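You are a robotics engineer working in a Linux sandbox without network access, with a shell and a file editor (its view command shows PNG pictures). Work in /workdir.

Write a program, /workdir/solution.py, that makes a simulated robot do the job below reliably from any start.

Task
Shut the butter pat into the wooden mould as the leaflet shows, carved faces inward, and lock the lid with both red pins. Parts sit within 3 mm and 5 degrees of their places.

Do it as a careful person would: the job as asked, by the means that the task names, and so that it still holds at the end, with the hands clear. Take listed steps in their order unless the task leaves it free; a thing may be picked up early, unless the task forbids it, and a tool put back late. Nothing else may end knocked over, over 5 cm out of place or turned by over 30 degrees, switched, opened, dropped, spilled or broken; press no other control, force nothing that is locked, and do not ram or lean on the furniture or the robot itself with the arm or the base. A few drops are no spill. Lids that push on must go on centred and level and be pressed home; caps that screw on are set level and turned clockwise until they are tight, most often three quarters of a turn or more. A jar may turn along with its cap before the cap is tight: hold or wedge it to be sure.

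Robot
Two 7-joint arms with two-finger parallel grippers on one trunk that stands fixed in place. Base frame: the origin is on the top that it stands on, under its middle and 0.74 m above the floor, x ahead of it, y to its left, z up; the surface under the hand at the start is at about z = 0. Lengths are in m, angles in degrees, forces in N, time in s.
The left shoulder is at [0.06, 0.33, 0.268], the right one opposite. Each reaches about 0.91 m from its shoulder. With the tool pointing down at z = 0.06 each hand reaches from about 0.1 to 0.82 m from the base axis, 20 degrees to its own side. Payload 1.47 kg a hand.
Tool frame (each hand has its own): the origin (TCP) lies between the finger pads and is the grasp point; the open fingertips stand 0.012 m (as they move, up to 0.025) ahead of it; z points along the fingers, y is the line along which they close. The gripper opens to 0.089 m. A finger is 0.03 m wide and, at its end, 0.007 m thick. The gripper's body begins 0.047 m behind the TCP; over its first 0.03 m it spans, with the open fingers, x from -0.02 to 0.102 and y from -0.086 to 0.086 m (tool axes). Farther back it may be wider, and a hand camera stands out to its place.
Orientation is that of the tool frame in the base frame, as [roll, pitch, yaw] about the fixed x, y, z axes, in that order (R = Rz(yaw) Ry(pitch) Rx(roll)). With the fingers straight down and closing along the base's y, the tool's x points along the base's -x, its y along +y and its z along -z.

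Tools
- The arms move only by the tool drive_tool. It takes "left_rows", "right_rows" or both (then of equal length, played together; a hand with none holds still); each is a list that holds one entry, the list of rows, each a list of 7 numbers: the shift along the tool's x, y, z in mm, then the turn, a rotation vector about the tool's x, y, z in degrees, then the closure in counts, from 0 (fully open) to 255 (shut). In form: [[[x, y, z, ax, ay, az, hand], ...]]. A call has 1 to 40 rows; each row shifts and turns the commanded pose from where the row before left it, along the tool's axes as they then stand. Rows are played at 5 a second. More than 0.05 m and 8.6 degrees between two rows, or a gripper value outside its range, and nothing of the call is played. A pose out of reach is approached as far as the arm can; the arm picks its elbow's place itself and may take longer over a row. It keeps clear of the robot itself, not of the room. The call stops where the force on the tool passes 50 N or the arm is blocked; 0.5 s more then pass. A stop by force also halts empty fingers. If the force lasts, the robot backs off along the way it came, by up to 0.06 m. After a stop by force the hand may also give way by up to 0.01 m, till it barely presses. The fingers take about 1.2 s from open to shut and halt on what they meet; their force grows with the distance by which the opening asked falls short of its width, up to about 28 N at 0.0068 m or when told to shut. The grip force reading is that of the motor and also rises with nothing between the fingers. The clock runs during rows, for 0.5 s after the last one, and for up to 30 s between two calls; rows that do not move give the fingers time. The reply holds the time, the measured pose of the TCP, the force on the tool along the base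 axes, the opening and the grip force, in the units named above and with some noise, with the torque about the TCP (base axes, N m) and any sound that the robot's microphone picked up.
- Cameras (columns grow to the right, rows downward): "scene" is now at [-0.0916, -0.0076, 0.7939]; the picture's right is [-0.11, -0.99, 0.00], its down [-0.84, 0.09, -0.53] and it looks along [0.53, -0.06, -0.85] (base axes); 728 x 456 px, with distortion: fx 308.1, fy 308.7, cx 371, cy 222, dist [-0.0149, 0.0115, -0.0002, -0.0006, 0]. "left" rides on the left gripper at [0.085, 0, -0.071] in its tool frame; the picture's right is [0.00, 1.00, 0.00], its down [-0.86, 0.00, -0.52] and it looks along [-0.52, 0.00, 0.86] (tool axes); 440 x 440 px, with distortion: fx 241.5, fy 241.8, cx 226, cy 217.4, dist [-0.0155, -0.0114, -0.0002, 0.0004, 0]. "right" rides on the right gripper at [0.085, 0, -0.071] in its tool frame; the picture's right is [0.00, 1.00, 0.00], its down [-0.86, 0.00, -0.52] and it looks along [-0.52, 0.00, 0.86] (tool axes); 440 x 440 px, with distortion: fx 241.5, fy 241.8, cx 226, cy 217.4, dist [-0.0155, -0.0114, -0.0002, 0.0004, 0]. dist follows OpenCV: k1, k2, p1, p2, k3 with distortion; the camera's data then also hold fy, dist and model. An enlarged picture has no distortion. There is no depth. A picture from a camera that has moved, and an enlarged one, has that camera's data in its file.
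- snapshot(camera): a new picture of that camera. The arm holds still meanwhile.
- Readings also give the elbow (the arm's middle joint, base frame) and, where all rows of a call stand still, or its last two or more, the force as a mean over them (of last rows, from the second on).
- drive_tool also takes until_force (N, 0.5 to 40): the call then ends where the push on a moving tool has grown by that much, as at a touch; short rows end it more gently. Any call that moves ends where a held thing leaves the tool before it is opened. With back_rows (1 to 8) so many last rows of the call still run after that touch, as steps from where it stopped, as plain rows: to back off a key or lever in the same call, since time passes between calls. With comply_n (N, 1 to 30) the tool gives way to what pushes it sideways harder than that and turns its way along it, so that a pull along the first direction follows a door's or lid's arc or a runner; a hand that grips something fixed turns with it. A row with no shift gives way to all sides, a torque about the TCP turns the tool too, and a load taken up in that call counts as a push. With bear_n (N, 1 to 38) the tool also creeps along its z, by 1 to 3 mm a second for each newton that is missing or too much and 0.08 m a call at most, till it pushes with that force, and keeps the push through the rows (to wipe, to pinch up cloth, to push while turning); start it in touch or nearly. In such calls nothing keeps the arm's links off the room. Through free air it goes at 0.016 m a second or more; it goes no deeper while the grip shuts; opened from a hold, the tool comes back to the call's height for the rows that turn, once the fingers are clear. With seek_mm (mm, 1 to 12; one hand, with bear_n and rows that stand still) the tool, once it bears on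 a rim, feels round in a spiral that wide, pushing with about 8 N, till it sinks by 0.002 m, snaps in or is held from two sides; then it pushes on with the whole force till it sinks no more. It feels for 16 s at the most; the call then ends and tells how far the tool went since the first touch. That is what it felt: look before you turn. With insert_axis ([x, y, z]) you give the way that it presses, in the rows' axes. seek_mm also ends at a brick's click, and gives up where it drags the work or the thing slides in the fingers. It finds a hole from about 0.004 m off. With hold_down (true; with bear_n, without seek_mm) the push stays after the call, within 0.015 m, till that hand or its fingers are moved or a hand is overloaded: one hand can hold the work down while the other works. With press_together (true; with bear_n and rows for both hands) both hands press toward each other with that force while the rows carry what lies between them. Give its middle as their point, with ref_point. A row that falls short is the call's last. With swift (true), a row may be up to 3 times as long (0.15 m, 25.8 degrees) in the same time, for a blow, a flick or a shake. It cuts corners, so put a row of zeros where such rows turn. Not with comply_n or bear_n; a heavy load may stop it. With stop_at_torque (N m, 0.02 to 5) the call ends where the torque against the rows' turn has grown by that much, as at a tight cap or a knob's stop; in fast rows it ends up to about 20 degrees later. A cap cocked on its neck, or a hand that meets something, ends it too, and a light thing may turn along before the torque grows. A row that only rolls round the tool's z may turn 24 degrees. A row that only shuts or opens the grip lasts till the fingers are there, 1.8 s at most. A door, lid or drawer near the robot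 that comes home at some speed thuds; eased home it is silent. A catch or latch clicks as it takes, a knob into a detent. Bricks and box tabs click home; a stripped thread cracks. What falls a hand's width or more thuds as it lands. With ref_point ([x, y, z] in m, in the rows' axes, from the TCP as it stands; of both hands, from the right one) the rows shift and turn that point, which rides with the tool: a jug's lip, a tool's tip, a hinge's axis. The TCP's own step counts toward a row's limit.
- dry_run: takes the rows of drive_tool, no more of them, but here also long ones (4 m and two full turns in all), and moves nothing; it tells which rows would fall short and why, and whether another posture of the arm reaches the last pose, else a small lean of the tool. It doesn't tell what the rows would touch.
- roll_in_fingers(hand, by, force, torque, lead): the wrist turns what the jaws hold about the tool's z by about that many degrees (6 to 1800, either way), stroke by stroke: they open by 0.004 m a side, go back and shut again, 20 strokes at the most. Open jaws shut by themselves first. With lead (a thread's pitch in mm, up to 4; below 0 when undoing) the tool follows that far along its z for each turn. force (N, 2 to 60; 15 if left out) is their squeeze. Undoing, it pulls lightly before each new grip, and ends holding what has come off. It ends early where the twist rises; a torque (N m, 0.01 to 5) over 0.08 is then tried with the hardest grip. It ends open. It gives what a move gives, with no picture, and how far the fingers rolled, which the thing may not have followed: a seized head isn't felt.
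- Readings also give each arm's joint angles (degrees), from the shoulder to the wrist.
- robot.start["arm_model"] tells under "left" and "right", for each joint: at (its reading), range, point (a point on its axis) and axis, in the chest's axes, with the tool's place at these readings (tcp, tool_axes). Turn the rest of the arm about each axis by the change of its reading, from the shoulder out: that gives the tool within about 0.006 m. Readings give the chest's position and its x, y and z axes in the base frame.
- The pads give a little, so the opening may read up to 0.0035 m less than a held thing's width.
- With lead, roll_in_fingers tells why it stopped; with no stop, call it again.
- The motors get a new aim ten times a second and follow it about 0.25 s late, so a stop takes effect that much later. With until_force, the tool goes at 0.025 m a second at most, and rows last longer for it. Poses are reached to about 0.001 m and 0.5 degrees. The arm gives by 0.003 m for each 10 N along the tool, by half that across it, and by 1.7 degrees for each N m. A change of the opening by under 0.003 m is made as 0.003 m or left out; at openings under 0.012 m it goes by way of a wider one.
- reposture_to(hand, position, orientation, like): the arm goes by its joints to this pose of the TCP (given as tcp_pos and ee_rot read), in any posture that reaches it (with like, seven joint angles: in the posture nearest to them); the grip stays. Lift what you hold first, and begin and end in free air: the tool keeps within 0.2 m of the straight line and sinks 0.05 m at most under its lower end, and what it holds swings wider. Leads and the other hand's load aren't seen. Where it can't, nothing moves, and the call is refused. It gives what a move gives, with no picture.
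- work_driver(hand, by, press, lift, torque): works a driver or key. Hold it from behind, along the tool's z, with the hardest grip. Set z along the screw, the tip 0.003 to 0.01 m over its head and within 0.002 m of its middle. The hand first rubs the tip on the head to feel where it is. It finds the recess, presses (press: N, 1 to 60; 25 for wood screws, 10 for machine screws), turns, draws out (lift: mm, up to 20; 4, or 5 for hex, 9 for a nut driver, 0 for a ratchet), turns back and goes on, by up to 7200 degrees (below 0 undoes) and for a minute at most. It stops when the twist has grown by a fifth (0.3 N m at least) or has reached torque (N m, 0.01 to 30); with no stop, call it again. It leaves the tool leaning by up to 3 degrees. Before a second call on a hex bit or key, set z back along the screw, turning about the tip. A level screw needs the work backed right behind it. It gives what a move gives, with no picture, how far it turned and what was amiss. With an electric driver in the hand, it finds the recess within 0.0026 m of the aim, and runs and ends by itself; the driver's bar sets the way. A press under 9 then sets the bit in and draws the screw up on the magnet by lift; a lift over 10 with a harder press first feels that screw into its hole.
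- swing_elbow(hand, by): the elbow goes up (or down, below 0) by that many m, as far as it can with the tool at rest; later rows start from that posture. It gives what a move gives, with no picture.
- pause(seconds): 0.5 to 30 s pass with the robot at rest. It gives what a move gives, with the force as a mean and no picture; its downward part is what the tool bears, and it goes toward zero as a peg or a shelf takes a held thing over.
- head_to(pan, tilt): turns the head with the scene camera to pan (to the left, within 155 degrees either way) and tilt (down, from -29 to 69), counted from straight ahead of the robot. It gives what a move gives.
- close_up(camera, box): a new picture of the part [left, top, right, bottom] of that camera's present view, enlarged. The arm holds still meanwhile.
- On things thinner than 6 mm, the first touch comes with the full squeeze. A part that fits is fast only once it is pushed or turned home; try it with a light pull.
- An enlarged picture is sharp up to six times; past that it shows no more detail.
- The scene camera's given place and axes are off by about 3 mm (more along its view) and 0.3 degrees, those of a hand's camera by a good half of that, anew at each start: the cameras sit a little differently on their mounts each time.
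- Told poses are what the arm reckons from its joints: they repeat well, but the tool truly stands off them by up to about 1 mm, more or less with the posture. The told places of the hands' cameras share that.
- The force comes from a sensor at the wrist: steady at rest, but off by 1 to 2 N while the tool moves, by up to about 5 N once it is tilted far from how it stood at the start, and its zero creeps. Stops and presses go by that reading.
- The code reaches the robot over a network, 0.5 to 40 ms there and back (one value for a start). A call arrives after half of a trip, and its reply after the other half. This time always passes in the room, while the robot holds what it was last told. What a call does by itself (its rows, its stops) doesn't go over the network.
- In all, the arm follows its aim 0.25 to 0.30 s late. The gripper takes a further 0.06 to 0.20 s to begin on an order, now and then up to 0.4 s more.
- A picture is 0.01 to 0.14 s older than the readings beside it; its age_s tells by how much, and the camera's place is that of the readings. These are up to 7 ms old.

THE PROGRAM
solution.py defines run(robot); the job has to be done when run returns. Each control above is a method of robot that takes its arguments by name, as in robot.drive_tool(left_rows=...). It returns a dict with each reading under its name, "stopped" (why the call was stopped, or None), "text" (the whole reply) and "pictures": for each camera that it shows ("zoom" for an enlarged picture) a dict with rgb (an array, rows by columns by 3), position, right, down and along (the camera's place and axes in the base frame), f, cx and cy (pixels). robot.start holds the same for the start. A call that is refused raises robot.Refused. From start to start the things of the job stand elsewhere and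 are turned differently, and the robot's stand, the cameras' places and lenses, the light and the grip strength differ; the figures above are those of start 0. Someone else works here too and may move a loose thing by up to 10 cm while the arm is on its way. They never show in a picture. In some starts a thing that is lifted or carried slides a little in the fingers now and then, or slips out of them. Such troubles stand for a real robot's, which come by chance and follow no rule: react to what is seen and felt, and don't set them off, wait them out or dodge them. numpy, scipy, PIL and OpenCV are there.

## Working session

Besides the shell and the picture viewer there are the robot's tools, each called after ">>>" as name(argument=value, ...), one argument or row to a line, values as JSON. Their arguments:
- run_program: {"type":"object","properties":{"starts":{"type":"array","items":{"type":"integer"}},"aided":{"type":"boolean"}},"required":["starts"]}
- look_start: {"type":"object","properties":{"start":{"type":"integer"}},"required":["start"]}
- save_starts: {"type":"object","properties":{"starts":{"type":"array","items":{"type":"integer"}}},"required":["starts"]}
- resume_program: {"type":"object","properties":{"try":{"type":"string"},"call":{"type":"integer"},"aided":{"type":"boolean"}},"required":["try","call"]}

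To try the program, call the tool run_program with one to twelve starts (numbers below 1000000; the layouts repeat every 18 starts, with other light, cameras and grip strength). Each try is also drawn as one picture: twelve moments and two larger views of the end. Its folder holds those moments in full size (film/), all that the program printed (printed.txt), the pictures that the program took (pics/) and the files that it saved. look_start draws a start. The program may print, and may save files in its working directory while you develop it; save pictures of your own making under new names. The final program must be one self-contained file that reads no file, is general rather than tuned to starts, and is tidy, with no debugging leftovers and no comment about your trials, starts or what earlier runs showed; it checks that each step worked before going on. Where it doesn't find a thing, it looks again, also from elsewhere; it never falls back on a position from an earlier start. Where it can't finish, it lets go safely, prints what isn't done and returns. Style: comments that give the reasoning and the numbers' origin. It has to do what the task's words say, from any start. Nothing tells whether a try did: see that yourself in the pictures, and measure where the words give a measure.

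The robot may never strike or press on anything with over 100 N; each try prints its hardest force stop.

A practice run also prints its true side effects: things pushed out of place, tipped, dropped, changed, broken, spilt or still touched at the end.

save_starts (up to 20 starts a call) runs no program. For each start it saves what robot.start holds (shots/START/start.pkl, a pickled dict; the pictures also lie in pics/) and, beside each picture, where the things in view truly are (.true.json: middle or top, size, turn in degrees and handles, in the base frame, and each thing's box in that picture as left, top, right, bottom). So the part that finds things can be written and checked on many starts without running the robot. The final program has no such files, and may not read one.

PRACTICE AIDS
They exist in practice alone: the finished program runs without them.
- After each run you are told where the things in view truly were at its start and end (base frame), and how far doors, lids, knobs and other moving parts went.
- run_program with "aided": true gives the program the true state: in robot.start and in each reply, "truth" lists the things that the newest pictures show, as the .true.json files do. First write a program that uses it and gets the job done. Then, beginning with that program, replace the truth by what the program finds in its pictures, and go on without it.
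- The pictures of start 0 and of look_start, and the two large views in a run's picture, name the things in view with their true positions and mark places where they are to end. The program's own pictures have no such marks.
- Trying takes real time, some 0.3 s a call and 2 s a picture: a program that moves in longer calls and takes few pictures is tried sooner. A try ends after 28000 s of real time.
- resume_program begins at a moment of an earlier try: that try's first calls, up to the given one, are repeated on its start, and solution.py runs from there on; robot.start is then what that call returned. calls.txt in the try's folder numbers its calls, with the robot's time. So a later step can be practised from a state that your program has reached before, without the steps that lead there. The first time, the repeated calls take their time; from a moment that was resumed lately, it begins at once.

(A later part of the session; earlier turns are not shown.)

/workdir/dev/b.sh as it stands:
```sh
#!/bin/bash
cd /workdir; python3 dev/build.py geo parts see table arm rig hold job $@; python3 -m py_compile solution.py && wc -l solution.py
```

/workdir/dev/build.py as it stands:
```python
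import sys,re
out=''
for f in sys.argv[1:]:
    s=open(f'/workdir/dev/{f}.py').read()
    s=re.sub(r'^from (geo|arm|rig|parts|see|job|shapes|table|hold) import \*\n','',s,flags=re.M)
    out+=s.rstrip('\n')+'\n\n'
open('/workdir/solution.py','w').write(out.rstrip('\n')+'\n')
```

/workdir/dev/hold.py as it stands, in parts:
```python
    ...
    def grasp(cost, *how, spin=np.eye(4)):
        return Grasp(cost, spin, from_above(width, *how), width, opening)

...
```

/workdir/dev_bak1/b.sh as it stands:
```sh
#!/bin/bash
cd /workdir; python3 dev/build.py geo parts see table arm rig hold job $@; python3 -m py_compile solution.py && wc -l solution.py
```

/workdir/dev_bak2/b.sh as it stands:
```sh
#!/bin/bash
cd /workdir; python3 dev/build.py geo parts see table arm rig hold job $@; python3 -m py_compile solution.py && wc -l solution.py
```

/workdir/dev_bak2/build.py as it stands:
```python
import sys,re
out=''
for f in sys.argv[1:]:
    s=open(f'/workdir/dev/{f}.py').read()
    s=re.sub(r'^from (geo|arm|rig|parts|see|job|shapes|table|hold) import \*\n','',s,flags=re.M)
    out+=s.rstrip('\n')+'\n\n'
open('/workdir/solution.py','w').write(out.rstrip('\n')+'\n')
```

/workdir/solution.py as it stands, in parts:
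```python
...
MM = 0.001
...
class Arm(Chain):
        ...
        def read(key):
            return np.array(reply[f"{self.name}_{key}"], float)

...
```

```bash
cd /workdir && dev/b.sh && wc -l solution.py && awk 'length>150' solution.py && python3 -c "import ast;ast.parse(open('solution.py').read())" && cp solution.py dev/final_c.py && ls dev
```

```text
2371 solution.py
2371 solution.py
            pairs += [(grasp._replace(stroke=pull + 3 * MM * Z), thing) for grasp in choices for pull in pulls] or [(grasp, thing) for grasp in choices]
arm.py
b.sh
build.py
c1.py
c2.py
d2.py
data.py
dbg.py
dims.py
drop.py
e1.py
e2.py
e3.py
ev.py
f1.py
f2.py
f3.py
final_a.py
final_b.py
final_c.py
fing.py
geo.py
h1.py
h2.py
hold.py
job.py
job_v1.py
job_v2.py
k1.py
kin.py
lg.sh
mont.py
mot.py
p1.py
p2.py
p3.py
p4.py
p5.py
p6.py
parts.py
q1.py
q2.py
q3.py
q4.py
q5.py
q6.py
q7.py
q8.py
q9.py
r1.py
r2.py
r3.py
r4.py
r5.py
r6.py
r7.py
r8.py
r9.py
rect.py
rig.py
rs.py
s1.py
s2.py
s3.py
see.py
shapes.py
st.py
t1.py
t2.py
t3.py
table.py
tr.py
x1.py
x2.py
x3.py
```

```bash
cd /workdir && sed -n 1,620p solution.py
```

```text
"""Shuts the butter pat into the wooden mould and locks the lid with the two red pins.

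The leaflet's order: the two tall sides go into the base's grooves and the two low sides are lapped
across them, all with the carved flower inward; then the butter, the lid, and a pin through each post.

Things are found by laying the edges of simple models onto the pictures: roughly with the scene camera,
then closely with the hand that is to take the part. The mould's joints have only 0.6 mm of play, less
than the arms and cameras are off. So one hand carries a part while the other watches, and part and base
are measured in the same pictures, where those errors cancel. Near anything the hand moves slowly and
stops at a touch. Each part is measured again once it is let go. After a mishap the hand is emptied,
the table is looked over anew, and the job goes on with what is still to do.

Poses are 4 x 4 matrices in the base frame, in metres; angles are in degrees, those of joints in radians.
"""
import collections
import contextlib
import functools
import itertools
import math

import cv2
import numpy as np
from scipy.spatial import ConvexHull, cKDTree
from scipy.spatial.transform import Rotation as Rot

MM = 0.001
X, Y, Z = np.eye(3)


# ---------------------------------------------------------------------------------------------
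# Poses, shapes and pictures
# ---------------------------------------------------------------------------------------------


def pose(p=(0, 0, 0), R=np.eye(3)):
    T = np.eye(4)
    T[:3, :3], T[:3, 3] = R, p
    return T


def shift(x=0.0, y=0.0, z=0.0):
    return pose((x, y, z))


def turn(axis, degrees):
    return pose(R=Rot.from_rotvec(np.asarray(axis) * degrees, degrees=True).as_matrix())


def inv(T):
    return pose(-T[:3, :3].T @ T[:3, 3], T[:3, :3].T)


def apply(T, points):
    return points @ T[:3, :3].T + T[:3, 3]


def unit(vectors):
    return vectors / (np.linalg.norm(vectors, axis=-1, keepdims=True) + 1e-12)


def twist(v):
    """The pose made of a shift (m) and a rotation vector (rad)."""
    return pose(v[:3], Rot.from_rotvec(v[3:]).as_matrix())


def untwist(T):
    return np.r_[T[:3, 3], Rot.from_matrix(T[:3, :3]).as_rotvec()]


def heading(T):
    return math.degrees(math.atan2(T[1, 0], T[0, 0]))


def apart(A, B):
    """Distance (m) and angle (degrees) between two poses."""
    v = untwist(inv(A) @ B)
    return np.linalg.norm(v[:3]), math.degrees(np.linalg.norm(v[3:]))


def box(x, y, z):
    return list(itertools.product(x, y, z))


def mirrored(pieces, axis):
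    flip = np.where(np.arange(3) == axis, -1, 1)
    return list(pieces) + [np.array(piece) * flip for piece in pieces]


def prism(outline, z):
    return [(a, b, c) for a, b in outline for c in z]


def round_piece(profile, sides=24):
    """A solid of revolution about z from (radius, z) pairs."""
    angles = np.arange(sides) * 2 * np.pi / sides
    return [(r * math.cos(a), r * math.sin(a), z) for r, z in profile for a in angles]


class Shape:
    """A union of convex pieces, each given by its corners in mm, with points on its edges
    every `spacing` mm. Its sharp edges are rounded with the radius `rounding`. Without
    `creases` only its outline shows in a picture. It is seen by these mixes of red, green and blue: `hues`."""

    def __init__(self, pieces, spacing=2.5, rounding=0.0, creases=True, hues=np.eye(3)):
        self.creases, self.hues = creases, hues
        self.hulls = [ConvexHull(np.array(piece, float) * MM) for piece in pieces]
        faces = [np.unique(h.equations.round(7), axis=0) for h in self.hulls]
        self.planes = np.concatenate(faces)
        self.first = np.cumsum([0] + [len(f) for f in faces[:-1]])
        self.corners = np.concatenate([h.points for h in self.hulls])
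        self.low, self.high = self.corners.min(0), self.corners.max(0)
        self.middle = (self.low + self.high) / 2
        self.radius = np.linalg.norm(self.corners - self.middle, axis=1).max()
        if spacing:
            self._sample_edges(spacing * MM, rounding * MM)

    def distance(self, points):
        """A lower bound of the distance to the shape; negative inside it."""
        d = points @ self.planes[:, :3].T + self.planes[:, 3]
        return np.maximum.reduceat(d, self.first, axis=-1).min(-1)

    def hides(self, eye, points, grow):
        """Which points the shape, grown by `grow`, hides from the eye."""
        height = self.planes[:, :3] @ eye + self.planes[:, 3] - grow
        rate = (points - eye) @ self.planes[:, :3].T
        rate[rate == 0] = 1e-12
        t = -height / rate
        enter = np.maximum.reduceat(np.where(rate < 0, t, 0), self.first, axis=1)
        leave = np.minimum.reduceat(np.where(rate > 0, t, 1), self.first, axis=1)
        return (np.maximum(enter, 0) < np.minimum(leave, 1)).any(1)

    def _sample_edges(self, spacing, rounding):
        rows = []
        for hull in self.hulls:
            for i, neighbours in enumerate(hull.neighbors):
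                for j in neighbours[neighbours > i]:
                    n1, n2 = hull.equations[i, :3], hull.equations[j, :3]
                    if n1 @ n2 > 0.9999:
                        continue
                    a, b = hull.points[np.intersect1d(hull.simplices[i], hull.simplices[j])]
                    length = np.linalg.norm(b - a)
                    count = max(1, round(length / spacing))
                    rows += [(a + (b - a) * (k + 0.5) / count, (b - a) / length, n1, n2) for k in range(count)]
        points, along, n1, n2 = np.array(rows).transpose(1, 0, 2)
        # Where pieces join, the solid fills half or all of a small ring round the seam: that is no edge.
        angles = (np.arange(24) + 0.37) * 2 * np.pi / 24
        ring = np.cos(angles)[:, None, None] * n1 + np.sin(angles)[:, None, None] * np.cross(along, n1)
        solid = np.array([self.distance(points + 0.3 * MM * offset) < 0 for offset in ring])
        filled, sharp = solid.mean(0), (n1 * n2).sum(1) < 0.6
        real = np.where(sharp, (abs(filled - 0.5) > 0.1) & (filled < 0.9), filled < 0.55)
        real[cKDTree(points).query_pairs(0.1 * MM, output_type="ndarray")[:, 1]] = False
        self.points, self.along, self.n1, self.n2, self.sharp = (a[real] for a in (points, along, n1, n2, sharp))
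        self.outward = unit(np.where(solid[..., None], 0, ring).sum(0)[real])
        self.rounding = rounding * (sharp & (filled < 0.5))[real, None]

    def edges_from(self, eye):
        """The edge points that show from the eye, as outline or as crease, and their directions."""
        ray = unit(eye - self.points)
        c1, c2 = (ray * self.n1).sum(1), (ray * self.n2).sum(1)
        outline, crease = c1 * c2 <= 0, self.creases & self.sharp & (np.minimum(c1, c2) > 0.08)
        shown = np.flatnonzero((outline | crease) & (abs((ray * self.along).sum(1)) < 0.985))
        shown = shown[~self.hides(eye, (self.points + 0.3 * MM * self.outward)[shown], -0.05 * MM)]
        # A rounded edge is a piece of a cylinder: an outline where the ray grazes it, else a crease down its middle.
        grazed = unit(np.cross(self.along, ray))
        grazed *= np.sign((grazed * self.outward).sum(1, keepdims=True))
        axis = self.points - self.rounding * (self.n1 + self.n2) / (1 + (self.n1 * self.n2).sum(1, keepdims=True))
        points = axis + self.rounding * np.where(outline[:, None], grazed, self.outward)
        return points[shown], self.along[shown]


class Body:
    """A shape at a pose."""

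    def __init__(self, shape, T):
        self.shape, self.T = shape, T

    @property
    def middle(self):
        return apply(self.T, self.shape.middle)

    @property
    def corners(self):
        return apply(self.T, self.shape.corners)

    def hides(self, eye, points, grow):
        hidden = np.linalg.norm(np.cross(unit(points - eye), self.middle - eye), axis=1) < self.shape.radius + 2 * grow
        back = inv(self.T)
        hidden[hidden] = self.shape.hides(apply(back, eye), apply(back, points[hidden]), grow)
        return hidden


class View:
    """An undistorted picture with its camera's pose (x right, y down, z along)."""

    def __init__(self, picture, correction=np.eye(4), blockers=()):
        self.f, self.c = picture["f"], np.array([picture["cx"], picture["cy"]])
        rgb = np.ascontiguousarray(picture["rgb"][..., :3], np.uint8)
        if "dist" in picture:
            K = np.array([[self.f, 0, self.c[0]], [0, picture["fy"], self.c[1]], [0, 0, 1]])
            square = np.array([[self.f, 0, self.c[0]], [0, self.f, self.c[1]], [0, 0, 1]])
            maps = cv2.initUndistortRectifyMap(K, np.array(picture["dist"], float), None, square, rgb.shape[1::-1], cv2.CV_32F)
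            rgb = cv2.remap(rgb, *maps, cv2.INTER_CUBIC, borderMode=cv2.BORDER_REPLICATE)
        self.rgb = rgb
        self.smooth = cv2.GaussianBlur(rgb.astype(np.float32), (0, 0), 0.8)
        self.clear = np.pad(np.ones(np.array(rgb.shape[:2]) - 8, np.uint8), 4)      # pixels that may be used
        axes = Rot.from_matrix(np.array([picture[k] for k in ("right", "down", "along")]).T).as_matrix()
        self.T = pose(picture["position"], axes) @ correction
        self.blockers = list(blockers)

    @property
    def eye(self):
        return self.T[:3, 3]

    def project(self, points):
        local = (points - self.eye) @ self.T[:3, :3]
        return self.c + self.f * local[..., :2] / np.maximum(local[..., 2:], 1e-3)

    def scale(self, point):
        """Pixels for each metre at that point."""
        return self.f / max((point - self.eye) @ self.T[:3, 2], 0.02)

    def sample(self, image, uv):
        flat = uv.astype(np.float32).reshape(len(uv), -1, 2)
        values = cv2.remap(image, flat, None, cv2.INTER_LINEAR, borderMode=cv2.BORDER_REPLICATE)
        return values.reshape(uv.shape[:-1] + image.shape[2:])

    def cover(self, balls):
        """Leaves out the pixels behind the robot's links."""
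        for ball in balls[(balls[:, :3] - self.eye) @ self.T[:3, 2] > balls[:, 3] + 0.02]:
            across = np.linalg.svd((ball[:3] - self.eye)[None])[2][1:]
            rim = ball[:3] + ball[3] * np.array(round_piece([(1.08, 0)], 12))[:, :2] @ across
            cv2.fillConvexPoly(self.clear, self.project(rim).clip(-9999, 9999).astype(np.int32), 0)
        return self

    def shows(self, points, others=()):
        """Which points are in the picture and not behind, or just beside, something else."""
        if len(points) == 0:
            return np.zeros(0, bool)
        shown = self.sample(self.clear, self.project(points)) > 0
        lifted = points + 3 * MM * unit(self.eye - points)      # clear of what they rest on
        for bodies, margin in ((others, 0.7 * MM), (self.blockers, 1.5 * MM)):
            for body in bodies:
                shown[shown] = ~body.hides(self.eye, lifted[shown], margin)
        return shown

    def edges(self, shape, T, others=()):
        """The edge points of a shape at T that this view shows, and their directions, in the shape's frame."""
        points, along = shape.edges_from(apply(inv(T), self.eye))
        shown = self.shows(apply(T, points), others)
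        return points[shown], along[shown]

    def edge_offsets(self, points, along, reach, hues):
        """For each edge point: the picture's normal to it, the offset (px) of the likeliest
        colour step within `reach` px along that normal, and the step's contrast."""
        uv = self.project(points)
        tangent = unit(self.project(points + 0.1 * MM * along) - uv)
        normal = tangent @ np.array([[0, 1], [-1, 0]])
        steps = np.arange(-math.ceil(2 * reach) - 2, math.ceil(2 * reach) + 3) / 2
        line = uv[:, None] + steps[:, None] * normal[:, None]
        profile = sum(self.sample(self.smooth, line + t * tangent[:, None]) for t in (-1.5, 0, 1.5)) / 3
        slope = np.linalg.norm((profile[:, 2:] - profile[:, :-2]) @ hues, axis=2)
        contrast = slope / (np.linalg.norm(profile[:, 1:-1], axis=2) + 60)
        before, here, after = slope[:, :-2], slope[:, 1:-1], slope[:, 2:]
        peak = (here >= before) & (here > after)
        merit = peak * np.minimum(contrast[:, 1:-1], 0.12) * np.exp(-0.5 * (steps[2:-2] / (0.6 * reach)) ** 2)
        pick = np.arange(len(uv)), merit.argmax(1)
        bend = np.minimum(before[pick] - 2 * here[pick] + after[pick], -1e-6)
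        offset = steps[2:-2][pick[1]] + 0.25 * np.clip((before[pick] - after[pick]) / bend, -1, 1)
        return normal, offset, contrast[:, 1:-1][pick] * peak[pick]

    def pixel_rates(self, points, normal):
        """How fast each point's image moves along its normal (px) as the point moves (m)."""
        local = (points - self.eye) @ self.T[:3, :3]
        sideways = normal * self.f / local[:, 2:]
        return np.c_[sideways, -(sideways * local[:, :2]).sum(1) / local[:, 2]] @ self.T[:3, :3].T


def spread(shifts, turns):
    """Standard deviations of a pose along and about its own axes, from mm and degrees."""
    return np.r_[np.broadcast_to(shifts, 3) * MM, np.radians(np.broadcast_to(turns, 3))]


Fit = collections.namedtuple("Fit", "T match seen merit")


def fit(shape, T, views, sigma, others=(), reach=4 * MM):
    """Draws the shape's edges onto the pictures' edges by robust least squares, seeking them
    within `reach` at first and ever closer. `sigma` ties the pose to T.

    Gives the pose, how well the edge points in view match (0 to 1), what share is in view, and a
    merit to compare poses by: there, points that alone tell of the pose count for more, and a
    match of few points is drawn toward the 0.3 that chance gives."""
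    prior = T
    scales = [view.scale(apply(T, shape.middle)) for view in views]
    # An edge matches within a pixel, or within the 0.35 mm by which a model may be off.
    tolerances = [max(1.0, 0.35 * MM * scale) for scale in scales]
    rounds = 2 + max(0, math.ceil(math.log(max(reach * s / (1.5 * t) for s, t in zip(scales, tolerances))) / math.log(1.7)))
    for k in range(rounds):
        rows = []
        for view, scale, tolerance in zip(views, scales, tolerances):
            points, along = view.edges(shape, T, others)
            if len(points):
                r = max(1.5 * tolerance, reach * scale / 1.7 ** k)
                normal, offset, contrast = view.edge_offsets(apply(T, points), along @ T[:3, :3].T, r, shape.hues)
                rate = view.pixel_rates(apply(T, points), normal) @ T[:3, :3]
                rows.append(np.c_[np.c_[rate, np.cross(points, rate), offset, 0 * offset + r] / tolerance, contrast])
        if not rows:
            return Fit(T, 0.0, 0.0, 0.0)
        table = np.concatenate(rows)
        J, offset, r, weight = table[:, :6], table[:, 6], table[:, 7], np.clip((table[:, 8] - 0.008) / 0.04, 0, 1)
        drift, step = untwist(inv(prior) @ T), np.zeros(6)
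        for width in (r, r / 2, r / 3, r / 3):
            w = weight / (1 + ((offset - J @ step) / width) ** 2) ** 2 / np.maximum(1.0, r / 2) ** 2
            step = np.linalg.solve(J.T * w @ J + np.diag(sigma ** -2.0), J.T * w @ offset - drift / sigma ** 2)
< truncated lines 315-366 >
... x + b), (y - 3, y + 3), (10, top)) for x in CRADLES for y in (-88, -42) for (a, b), top in cradle]
    return [tray(120, 130), box((-110, -20), (-110, -20), (10, 10.5))] + cradles


# In red and blue against green a pin stands out four times as much as any wood, and neither its gloss nor its shadow shows.
REDNESS = np.array([[1], [-2], [1]])
SHAPES = {
    "base": Shape(base_pieces(), rounding=ROUNDING),
    "tall side": Shape(side_pieces((0, 37), (37, 68)), 2, ROUNDING),
    "low side": Shape(side_pieces((31.4, 60), (0, 31.4)), 2, ROUNDING),
    "butter": Shape([round_piece([(25.2, 0), (27.2, 0.8), (28, 2.8), (28, 43.2), (27.2, 45.2), (25.2, 46)], 48)]),
    "lid": Shape(lid_pieces(), rounding=ROUNDING),
    "pin": Shape([np.array(round_piece([(3.5, -35), (5, -32), (5, 32), (3.5, 35)]))[:, [2, 0, 1]]], 1, creases=False, hues=REDNESS),
    "rack": Shape([tray(90, 130)] + [box((-28, 28), (y + 6 * s, y + 12 * s), (10, 22)) for y in SLOTS for s in (1, -1)], 4, ROUNDING),
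    "board": Shape(board_pieces(), 4, ROUNDING),
    "leaflet": Shape([box((-210, 210), (-96, 96), (0, 1)),
                      [(x, y, z) for x in (-210, 210) for y, z in ((-96.5, 0), (-95, 0), (56, 265), (57.5, 265))]], 8),
}



# ---------------------------------------------------------------------------------------------
# Finding things in pictures
# ---------------------------------------------------------------------------------------------

# Colours are taken against the table's own, which takes out exposure and colour cast: mean and
# spread of log green, log red/green and log blue/green, sampled from the things' tops.
DARK = (-0.6, 0.13, 0.05), (0.25, 0.07, 0.09)
PALE = (0.0, -0.04, 0.02), (0.25, 0.06, 0.08)
COLOURS = {"base": DARK, "rack": DARK, "board": DARK, "tall side": PALE, "low side": PALE, "lid": PALE,
           "butter": ((0.22, -0.10, -0.15), (0.2, 0.05, 0.06)), "pin": ((-0.8, 0.55, 0.22), (0.4, 0.15, 0.15)),
           "leaflet": ((0.1, -0.08, 0.18), (0.3, 0.06, 0.07))}


def mosaic(wide, tiles):
    """One sharp view from a wide one and enlarged parts of it, each of which has its own exposure."""
    zoom = max(tile.f for tile in tiles) / wide.f
    size = tuple(int(n * zoom) for n in wide.rgb.shape[1::-1])

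    def spread_out(view, image):
        k = wide.f * zoom / view.f
        return cv2.warpAffine(image, np.c_[k * np.eye(2), wide.c * zoom - k * view.c], size, flags=cv2.INTER_CUBIC)

    rough = spread_out(wide, wide.rgb).astype(np.float32)
    total, weights = 1e-3 * rough, np.full(rough.shape[:2], 1e-3, np.float32)
    for tile in tiles:
        weight = spread_out(tile, cv2.distanceTransform(tile.clear, cv2.DIST_C, 3)).clip(0, 20)
        sharp = spread_out(tile, tile.rgb).astype(np.float32)
        gain = np.median((rough[weight > 1][::7] + 1) / (sharp[weight > 1][::7] + 1), 0)
        total += weight[..., None] * sharp * gain
        weights += weight
    right, down, along = wide.T[:3, :3].T
    return View(dict(rgb=(total / weights[..., None]).clip(0, 255), f=wide.f * zoom, cx=wide.c[0] * zoom, cy=wide.c[1] * zoom,
                     position=wide.eye, right=right, down=down, along=along))


class Search:
    """Slides and turns a shape's outline over the part of a view that shows a rectangle of the
    table. Level edges keep their shape when the view is laid onto the plane that they lie in."""

    def __init__(self, view, low, high, cell, margin, steepest=0.3):
        self.view, self.cell = view, cell
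        self.steepest = steepest        # the sine of the steepest edges used: they show alike only over a small rectangle
        self.low, self.count = np.array(low), (np.subtract(high, low) / cell).astype(int) + 1
        self.pad = int(margin / cell) + 2
        self.centre = np.r_[np.add(low, high) / 2, 0]
        blur = max(0.4 * cell / 2 * view.scale(self.centre), 0.8)
        self.tones = np.log(cv2.GaussianBlur(view.rgb.astype(np.float32), (0, 0), blur) + 8)
        self.planes, self.tints = {}, {}

    def pixels(self, z, split):
        x, y = (low + (np.arange((n + 2 * self.pad) * split) / split - self.pad) * self.cell for low, n in zip(self.low, self.count))
        return self.view.project(np.stack(np.broadcast_arrays(x[:, None], y, z), -1).astype(np.float32))

    def edge_maps(self, level):
        """For each of 8 directions, how strongly an edge runs that way through each cell of a plane."""
        if level not in self.planes:
            uv = self.pixels(level * 0.01, 2)
            flat = self.view.sample(self.tones, uv)
            gx, gy = cv2.Sobel(flat, -1, 0, 1) / 4, cv2.Sobel(flat, -1, 1, 0) / 4
            xx, xy, yy = (np.einsum("ijk,ijk->ij", a, b) for a, b in ((gx, gx), (gx, gy), (gy, gy)))
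            across = [np.sqrt(np.maximum(xx * s * s - 2 * xy * s * c + yy * c * c, 0))
                      for s, c in ((math.sin(k * math.pi / 8), math.cos(k * math.pi / 8)) for k in range(8))]
            pure = [cv2.dilate(np.maximum(across[k] - 1.5 * across[k - 4], 0), np.ones((3, 3)))[::2, ::2] for k in range(8)]
            maps = np.array([p / (p + 0.15) for p in pure], np.float32)
            # Clutter has edges every way; what is out of sight counts as a weak edge.
            self.planes[level] = np.where(self.view.sample(self.view.clear, uv[::2, ::2]) > 0, maps - 0.5 * maps.mean(0), np.float32(0.2))
        return self.planes[level]

    def table_tone(self):
        tones = self.view.sample(self.tones, self.pixels(0, 1)[self.pad:-self.pad, self.pad:-self.pad]).reshape(-1, 3)
        warm = tones[(tones[:, 0] - tones[:, 2] > 0.35) & (tones[:, 0] - tones[:, 1] < 0.6)]
        return np.median(warm[warm[:, 1] > np.median(warm[:, 1]) - 0.1], 0) if len(warm) else tones.mean(0)

    def tint_map(self, level, colour):
        if (level, colour) not in self.tints:
            uv = self.pixels(level * 0.01, 1)
            red, green, blue = np.moveaxis(self.view.sample(self.tones, uv) - self.table_tone, -1, 0)
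            misfit = sum(((value - mean) / sigma) ** 2 for value, mean, sigma in zip((green, red - green, blue - green), *colour))
            self.tints[level, colour] = np.where(self.view.sample(self.view.clear, uv) > 0, np.exp(-misfit / 4), 0.3).astype(np.float32)
        return self.tints[level, colour]

    def mean(self, points, maps):
        """For every cell, the mean of what the points meet when the shape's origin is there."""
        levels = np.round(points[:, 2] / 0.01).astype(int)
        ray = self.centre + points - self.view.eye
        cells = np.round((points + ray * ((levels * 0.01 - points[:, 2]) / ray[:, 2])[:, None])[:, :2] / self.cell).astype(int)
        total = np.zeros(self.count, np.float32)
        for k, (i, j) in enumerate(cells.clip(-self.pad, self.pad) + self.pad):
            total += maps(k, levels[k])[i:i + self.count[0], j:j + self.count[1]]
        return total / max(len(points), 1)

    def scores(self, shape, T, top, colour, lifts):
        """For each lift and every cell: how well the shape at T, so lifted, matches when it is over that cell."""
        points, along = shape.edges_from(apply(inv(T), self.view.eye - self.centre))
        points, along = apply(T, points), along @ T[:3, :3].T
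        chosen = np.flatnonzero(abs(along[:, 2]) < self.steepest)
        chosen = chosen[np.linspace(0, len(chosen) - 1, min(len(chosen), 120 if len(lifts) == 1 else 60)).astype(int)]
        points, along, ray = points[chosen], along[chosen], self.centre + points[chosen] - self.view.eye
        along = along - ray * (along[:, 2] / ray[:, 2])[:, None]        # as it shows in a level plane
        ways = np.round(np.arctan2(along[:, 1], along[:, 0]) * 8 / np.pi).astype(int) % 8
        scores = np.array([self.mean(points + lift * Z, lambda k, z: self.edge_maps(z)[ways[k]]) for lift in lifts])
        if colour is not None:
            scores *= [0.3 + self.mean(apply(T, top) + lift * Z, lambda k, z: self.tint_map(z, colour)) for lift in lifts]
        return scores


def likeliest(searches, shape, rest, yaws, colour=None, count=4, lifts=(0,)):
    """The best poses, with scores, of the shape at `rest`, turned by any of the yaws and raised by any of the lifts."""
    grid, top = searches[0], top_points(shape, rest)[::1 if len(lifts) == 1 else 3]
    best, turned, lifted = np.full(grid.count, -1, np.float32), np.zeros(grid.count), np.zeros(grid.count)
    for yaw in yaws:
        scores = sum(search.scores(shape, turn(Z, yaw) @ rest, top, colour, lifts) for search in searches) / len(searches)
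        for lift, score in zip(lifts, scores):
            better = score > best
            best[better], turned[better], lifted[better] = score[better], yaw, lift
    peaks = np.argwhere(best == cv2.dilate(best, np.ones((5, 5))))
    peaks = peaks[np.argsort(-best[tuple(peaks.T)])[:count]]
    return [(float(best[i, j]), shift(*(grid.low + grid.cell * np.array([i, j])), lifted[i, j]) @ turn(Z, turned[i, j]) @ rest) for i, j in peaks]


def top_points(shape, rest):
    """Points on the faces that look upward when the shape is at `rest`."""
    corners = apply(rest, shape.corners)
    low, high = corners.min(0), corners.max(0)
    spots = low[:2] + (high - low)[:2] * (0.04 + 0.92 * np.random.default_rng(0).random((80, 2)))
    columns = np.concatenate(np.broadcast_arrays(spots[:, None, :1], spots[:, None, 1:], np.arange(high[2], low[2], -MM)[:, None]), -1)
    columns = apply(inv(rest), columns)
    inside = shape.distance(columns) < 0.5 * MM
    return columns[np.arange(len(spots)), inside.argmax(1)][inside.any(1)]


def carved_face(view, kind, T, others):
    """Whether a side's flower is on its +y face (1) or its -y face (-1); 0 if this view can't tell.

    The flower's six dark petals make the brightness swing six times round its middle."""
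    middle = np.array([0, 0, 35 if kind == "tall side" else 27]) * MM
    facing = unit(apply(inv(T), view.eye) - middle)[1]
    angle, radius = (a.ravel() for a in np.meshgrid(np.radians(np.arange(0, 360, 5)), np.array([10, 12, 14]) * MM))
    swings = []
    for dx, dz in itertools.product(np.array([-2, 0, 2]) * MM, repeat=2):
        ring = apply(T, middle + np.c_[dx + radius * np.cos(angle), np.full(len(angle), np.sign(facing) * 5 * MM), dz + radius * np.sin(angle)])
        shown = view.shows(ring, others)
        if shown.mean() > 0.6:
            tone = np.log(view.sample(view.smooth, view.project(ring[shown])).sum(1) + 20)
            a = angle[shown]
            swings.append(np.linalg.lstsq(np.c_[-np.cos(6 * a), np.cos(a), np.sin(a), a ** 0], tone, rcond=None)[0][0])
    if not swings or abs(facing) < 0.2:
        return 0
    return int(np.sign(facing)) * (1 if max(swings) > 0.07 else -1 if max(swings) < 0.025 and abs(facing) > 0.35 else 0)



# ---------------------------------------------------------------------------------------------
# What lies where
# ---------------------------------------------------------------------------------------------

SIDES = ("tall side", "low side")
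PARTS = SIDES + ("lid", "butter", "pin")
FLAT = ("base", "board", "rack")
# The part of the table that the hands can reach.
TABLE = np.array([(0.03, -0.72), (0.95, 0.6)])
# For each kind: the turn after which it looks the same again, the height (mm) at which it is
# kept (on the table, on the 10 mm board or rack, in a cradle), and the least score of a find.
KINDS = {"leaflet": (360, 0, 0.36), "base": (180, 0, 0.36), "board": (360, 0, 0.18), "rack": (180, 0, 0.2),
         "tall side": (180, 10, 0.4), "low side": (180, 10, 0.45), "lid": (180, 10, 0.36),
         "butter": (1, 10, 0.27), "pin": (180, 27, 0.36)}
ROUND_ABOUT = {"pin": 0, "butter": 2}       # the axis about which a turn doesn't show
RUMMAGE = 0.15                              # how far round a spot a fallen part is sought


class Thing(Body):
    def __init__(self, kind):
        super().__init__(SHAPES[kind], None)        # no pose while it isn't found
        self.kind = kind
        self.faced = kind not in SIDES              # a side's pose has the carved face on +y once this is set
        self.seat = None                            # its pose on the base once it is fitted
        self.held = False
        self.last = None                            # its last pose, once it has gone missing
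        self.fallen = False                         # it may lie any way round, and on anything


def attitudes(kind):
    """Lists of the ways in which a part may lie, as turns: first on level ground, then propped up on something."""
    if kind in ROUND_ABOUT:
        level, tilts = [(0, 0)] + [(0, 90)] * (kind == "butter"), itertools.product((0,), range(0, 91, 15))
    else:
        level, tilts = [(0, 0), (90, 0)], itertools.product(range(0, 181, 18), (0, 18, -18, 38, -38, 62, -62))
    return [[turn(Y, pitch) @ turn(X, roll) for roll, pitch in group] for group in (level, [tilt for tilt in tilts if tilt not in level])]


def levelled(thing, T):
    """The same pose of a round part, turned so that its y axis is level and its z axis doesn't point down."""
    if thing.kind not in ROUND_ABOUT:
        return T
    axis = T[:3, ROUND_ABOUT[thing.kind]] * (1 if thing.kind == "pin" or T[2, 2] > 0 else -1)
    y = unit(np.cross(Z, axis + 1e-6 * X))
    R = np.c_[axis, y, np.cross(axis, y)] if thing.kind == "pin" else np.c_[np.cross(y, axis), y, axis]
    return pose(apply(T, thing.shape.middle), R) @ shift(*-thing.shape.middle)


def edge_gap(body, others):
    """The least distance of a body's edges from the table and the others; negative where it sticks in one."""
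    points = apply(body.T, body.shape.points)
    return min([points[:, 2].min()] + [other.shape.distance(apply(inv(other.T), points)).min() for other in others])


def joined(bodies):
    """One shape made of several, for the search."""
    return Shape([apply(body.T, hull.points) / MM for body in bodies for hull in body.shape.hulls], 5)


class Table:
    def __init__(self):
        self.things = [Thing(kind) for kind in KINDS for _ in range(2 if kind in SIDES or kind == "pin" else 1)]
        self.leaflet, self.base, self.board, self.rack = self.things[:4]
        self.moulds = {}
        self.losses = []        # (kind, place) for each time that a thing went missing

    def known(self, but=None):
        return [thing for thing in self.things if thing.T is not None and thing is not but]

    def standing(self, but=None):
        return [thing for thing in self.known(but) if not thing.held]

    def loose(self, *kinds):
        return [thing for thing in self.standing() if thing.kind in kinds and thing.seat is None]

    def fitted(self, *kinds):
        return [thing for thing in self.things if thing.seat is not None and (not kinds or thing.kind in kinds)]

    def put(self, thing, T):
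        """Sets a pose; what is fitted to the thing or stands on it goes along."""
        if thing is self.base:
```

```bash
cd /workdir && grep -n "pairs += \[(grasp._replace" -B8 -A6 dev/*.py | grep -v final_ | head -40
```

```text
--
--
--
dev/hold.py-296-                break
dev/hold.py-297-        return gap
dev/hold.py-298-
dev/hold.py-299-    def fetch(self, things, choices, ways=None):
dev/hold.py-300-        """The best (thing, arm, grasp, posture to start from) with which one of the ways can then be gone, or None."""
dev/hold.py-301-        best, least, pairs = None, np.inf, []
dev/hold.py-302-        for thing in things:        # one that has got under something is pulled out first
dev/hold.py-303-            pulls = self.slides(thing)[::4] if ways and thing.fallen and self.covered(thing) else []
dev/hold.py:304:            pairs += [(grasp._replace(stroke=pull + 3 * MM * Z), thing) for grasp in choices for pull in pulls] or [(grasp, thing) for grasp in choices]
dev/hold.py-305-        for grasp, thing in sorted(pairs, key=lambda pair: pair[0].cost):
dev/hold.py-306-            if grasp.cost + 0.5 >= least:
dev/hold.py-307-                break
dev/hold.py-308-            poses, bodies = self.reach(thing, grasp), self.table.standing(thing)
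dev/hold.py-309-            room = self.room(thing, grasp) if poses[1][2, 2] < -0.3 else 0
dev/hold.py-310-            for arm in self.rig.arms if room > CLEARANCE else ():
```

```bash
cd /workdir && python3 - <<'E'
p='dev/hold.py'
s=open(p).read()
old="""            pairs += [(grasp._replace(stroke=pull + 3 * MM * Z), thing) for grasp in choices for pull in pulls] or [(grasp, thing) for grasp in choices]
"""
new="""            pulled = [grasp._replace(stroke=pull + 3 * MM * Z) for grasp in choices for pull in pulls]
            pairs += [(grasp, thing) for grasp in pulled or choices]
"""
assert old in s
open(p,'w').write(s.replace(old,new))
E
cat dev/build.py; dev/b.sh; cp solution.py dev/final_c.py; awk 'length>150' solution.py; python3 -m pyflakes solution.py 2>&1 | head
```

```text
import sys,re
out=''
for f in sys.argv[1:]:
    s=open(f'/workdir/dev/{f}.py').read()
    s=re.sub(r'^from (geo|arm|rig|parts|see|job|shapes|table|hold) import \*\n','',s,flags=re.M)
    out+=s.rstrip('\n')+'\n\n'
open('/workdir/solution.py','w').write(out.rstrip('\n')+'\n')
2372 solution.py
python3.13: No module named pyflakes
```

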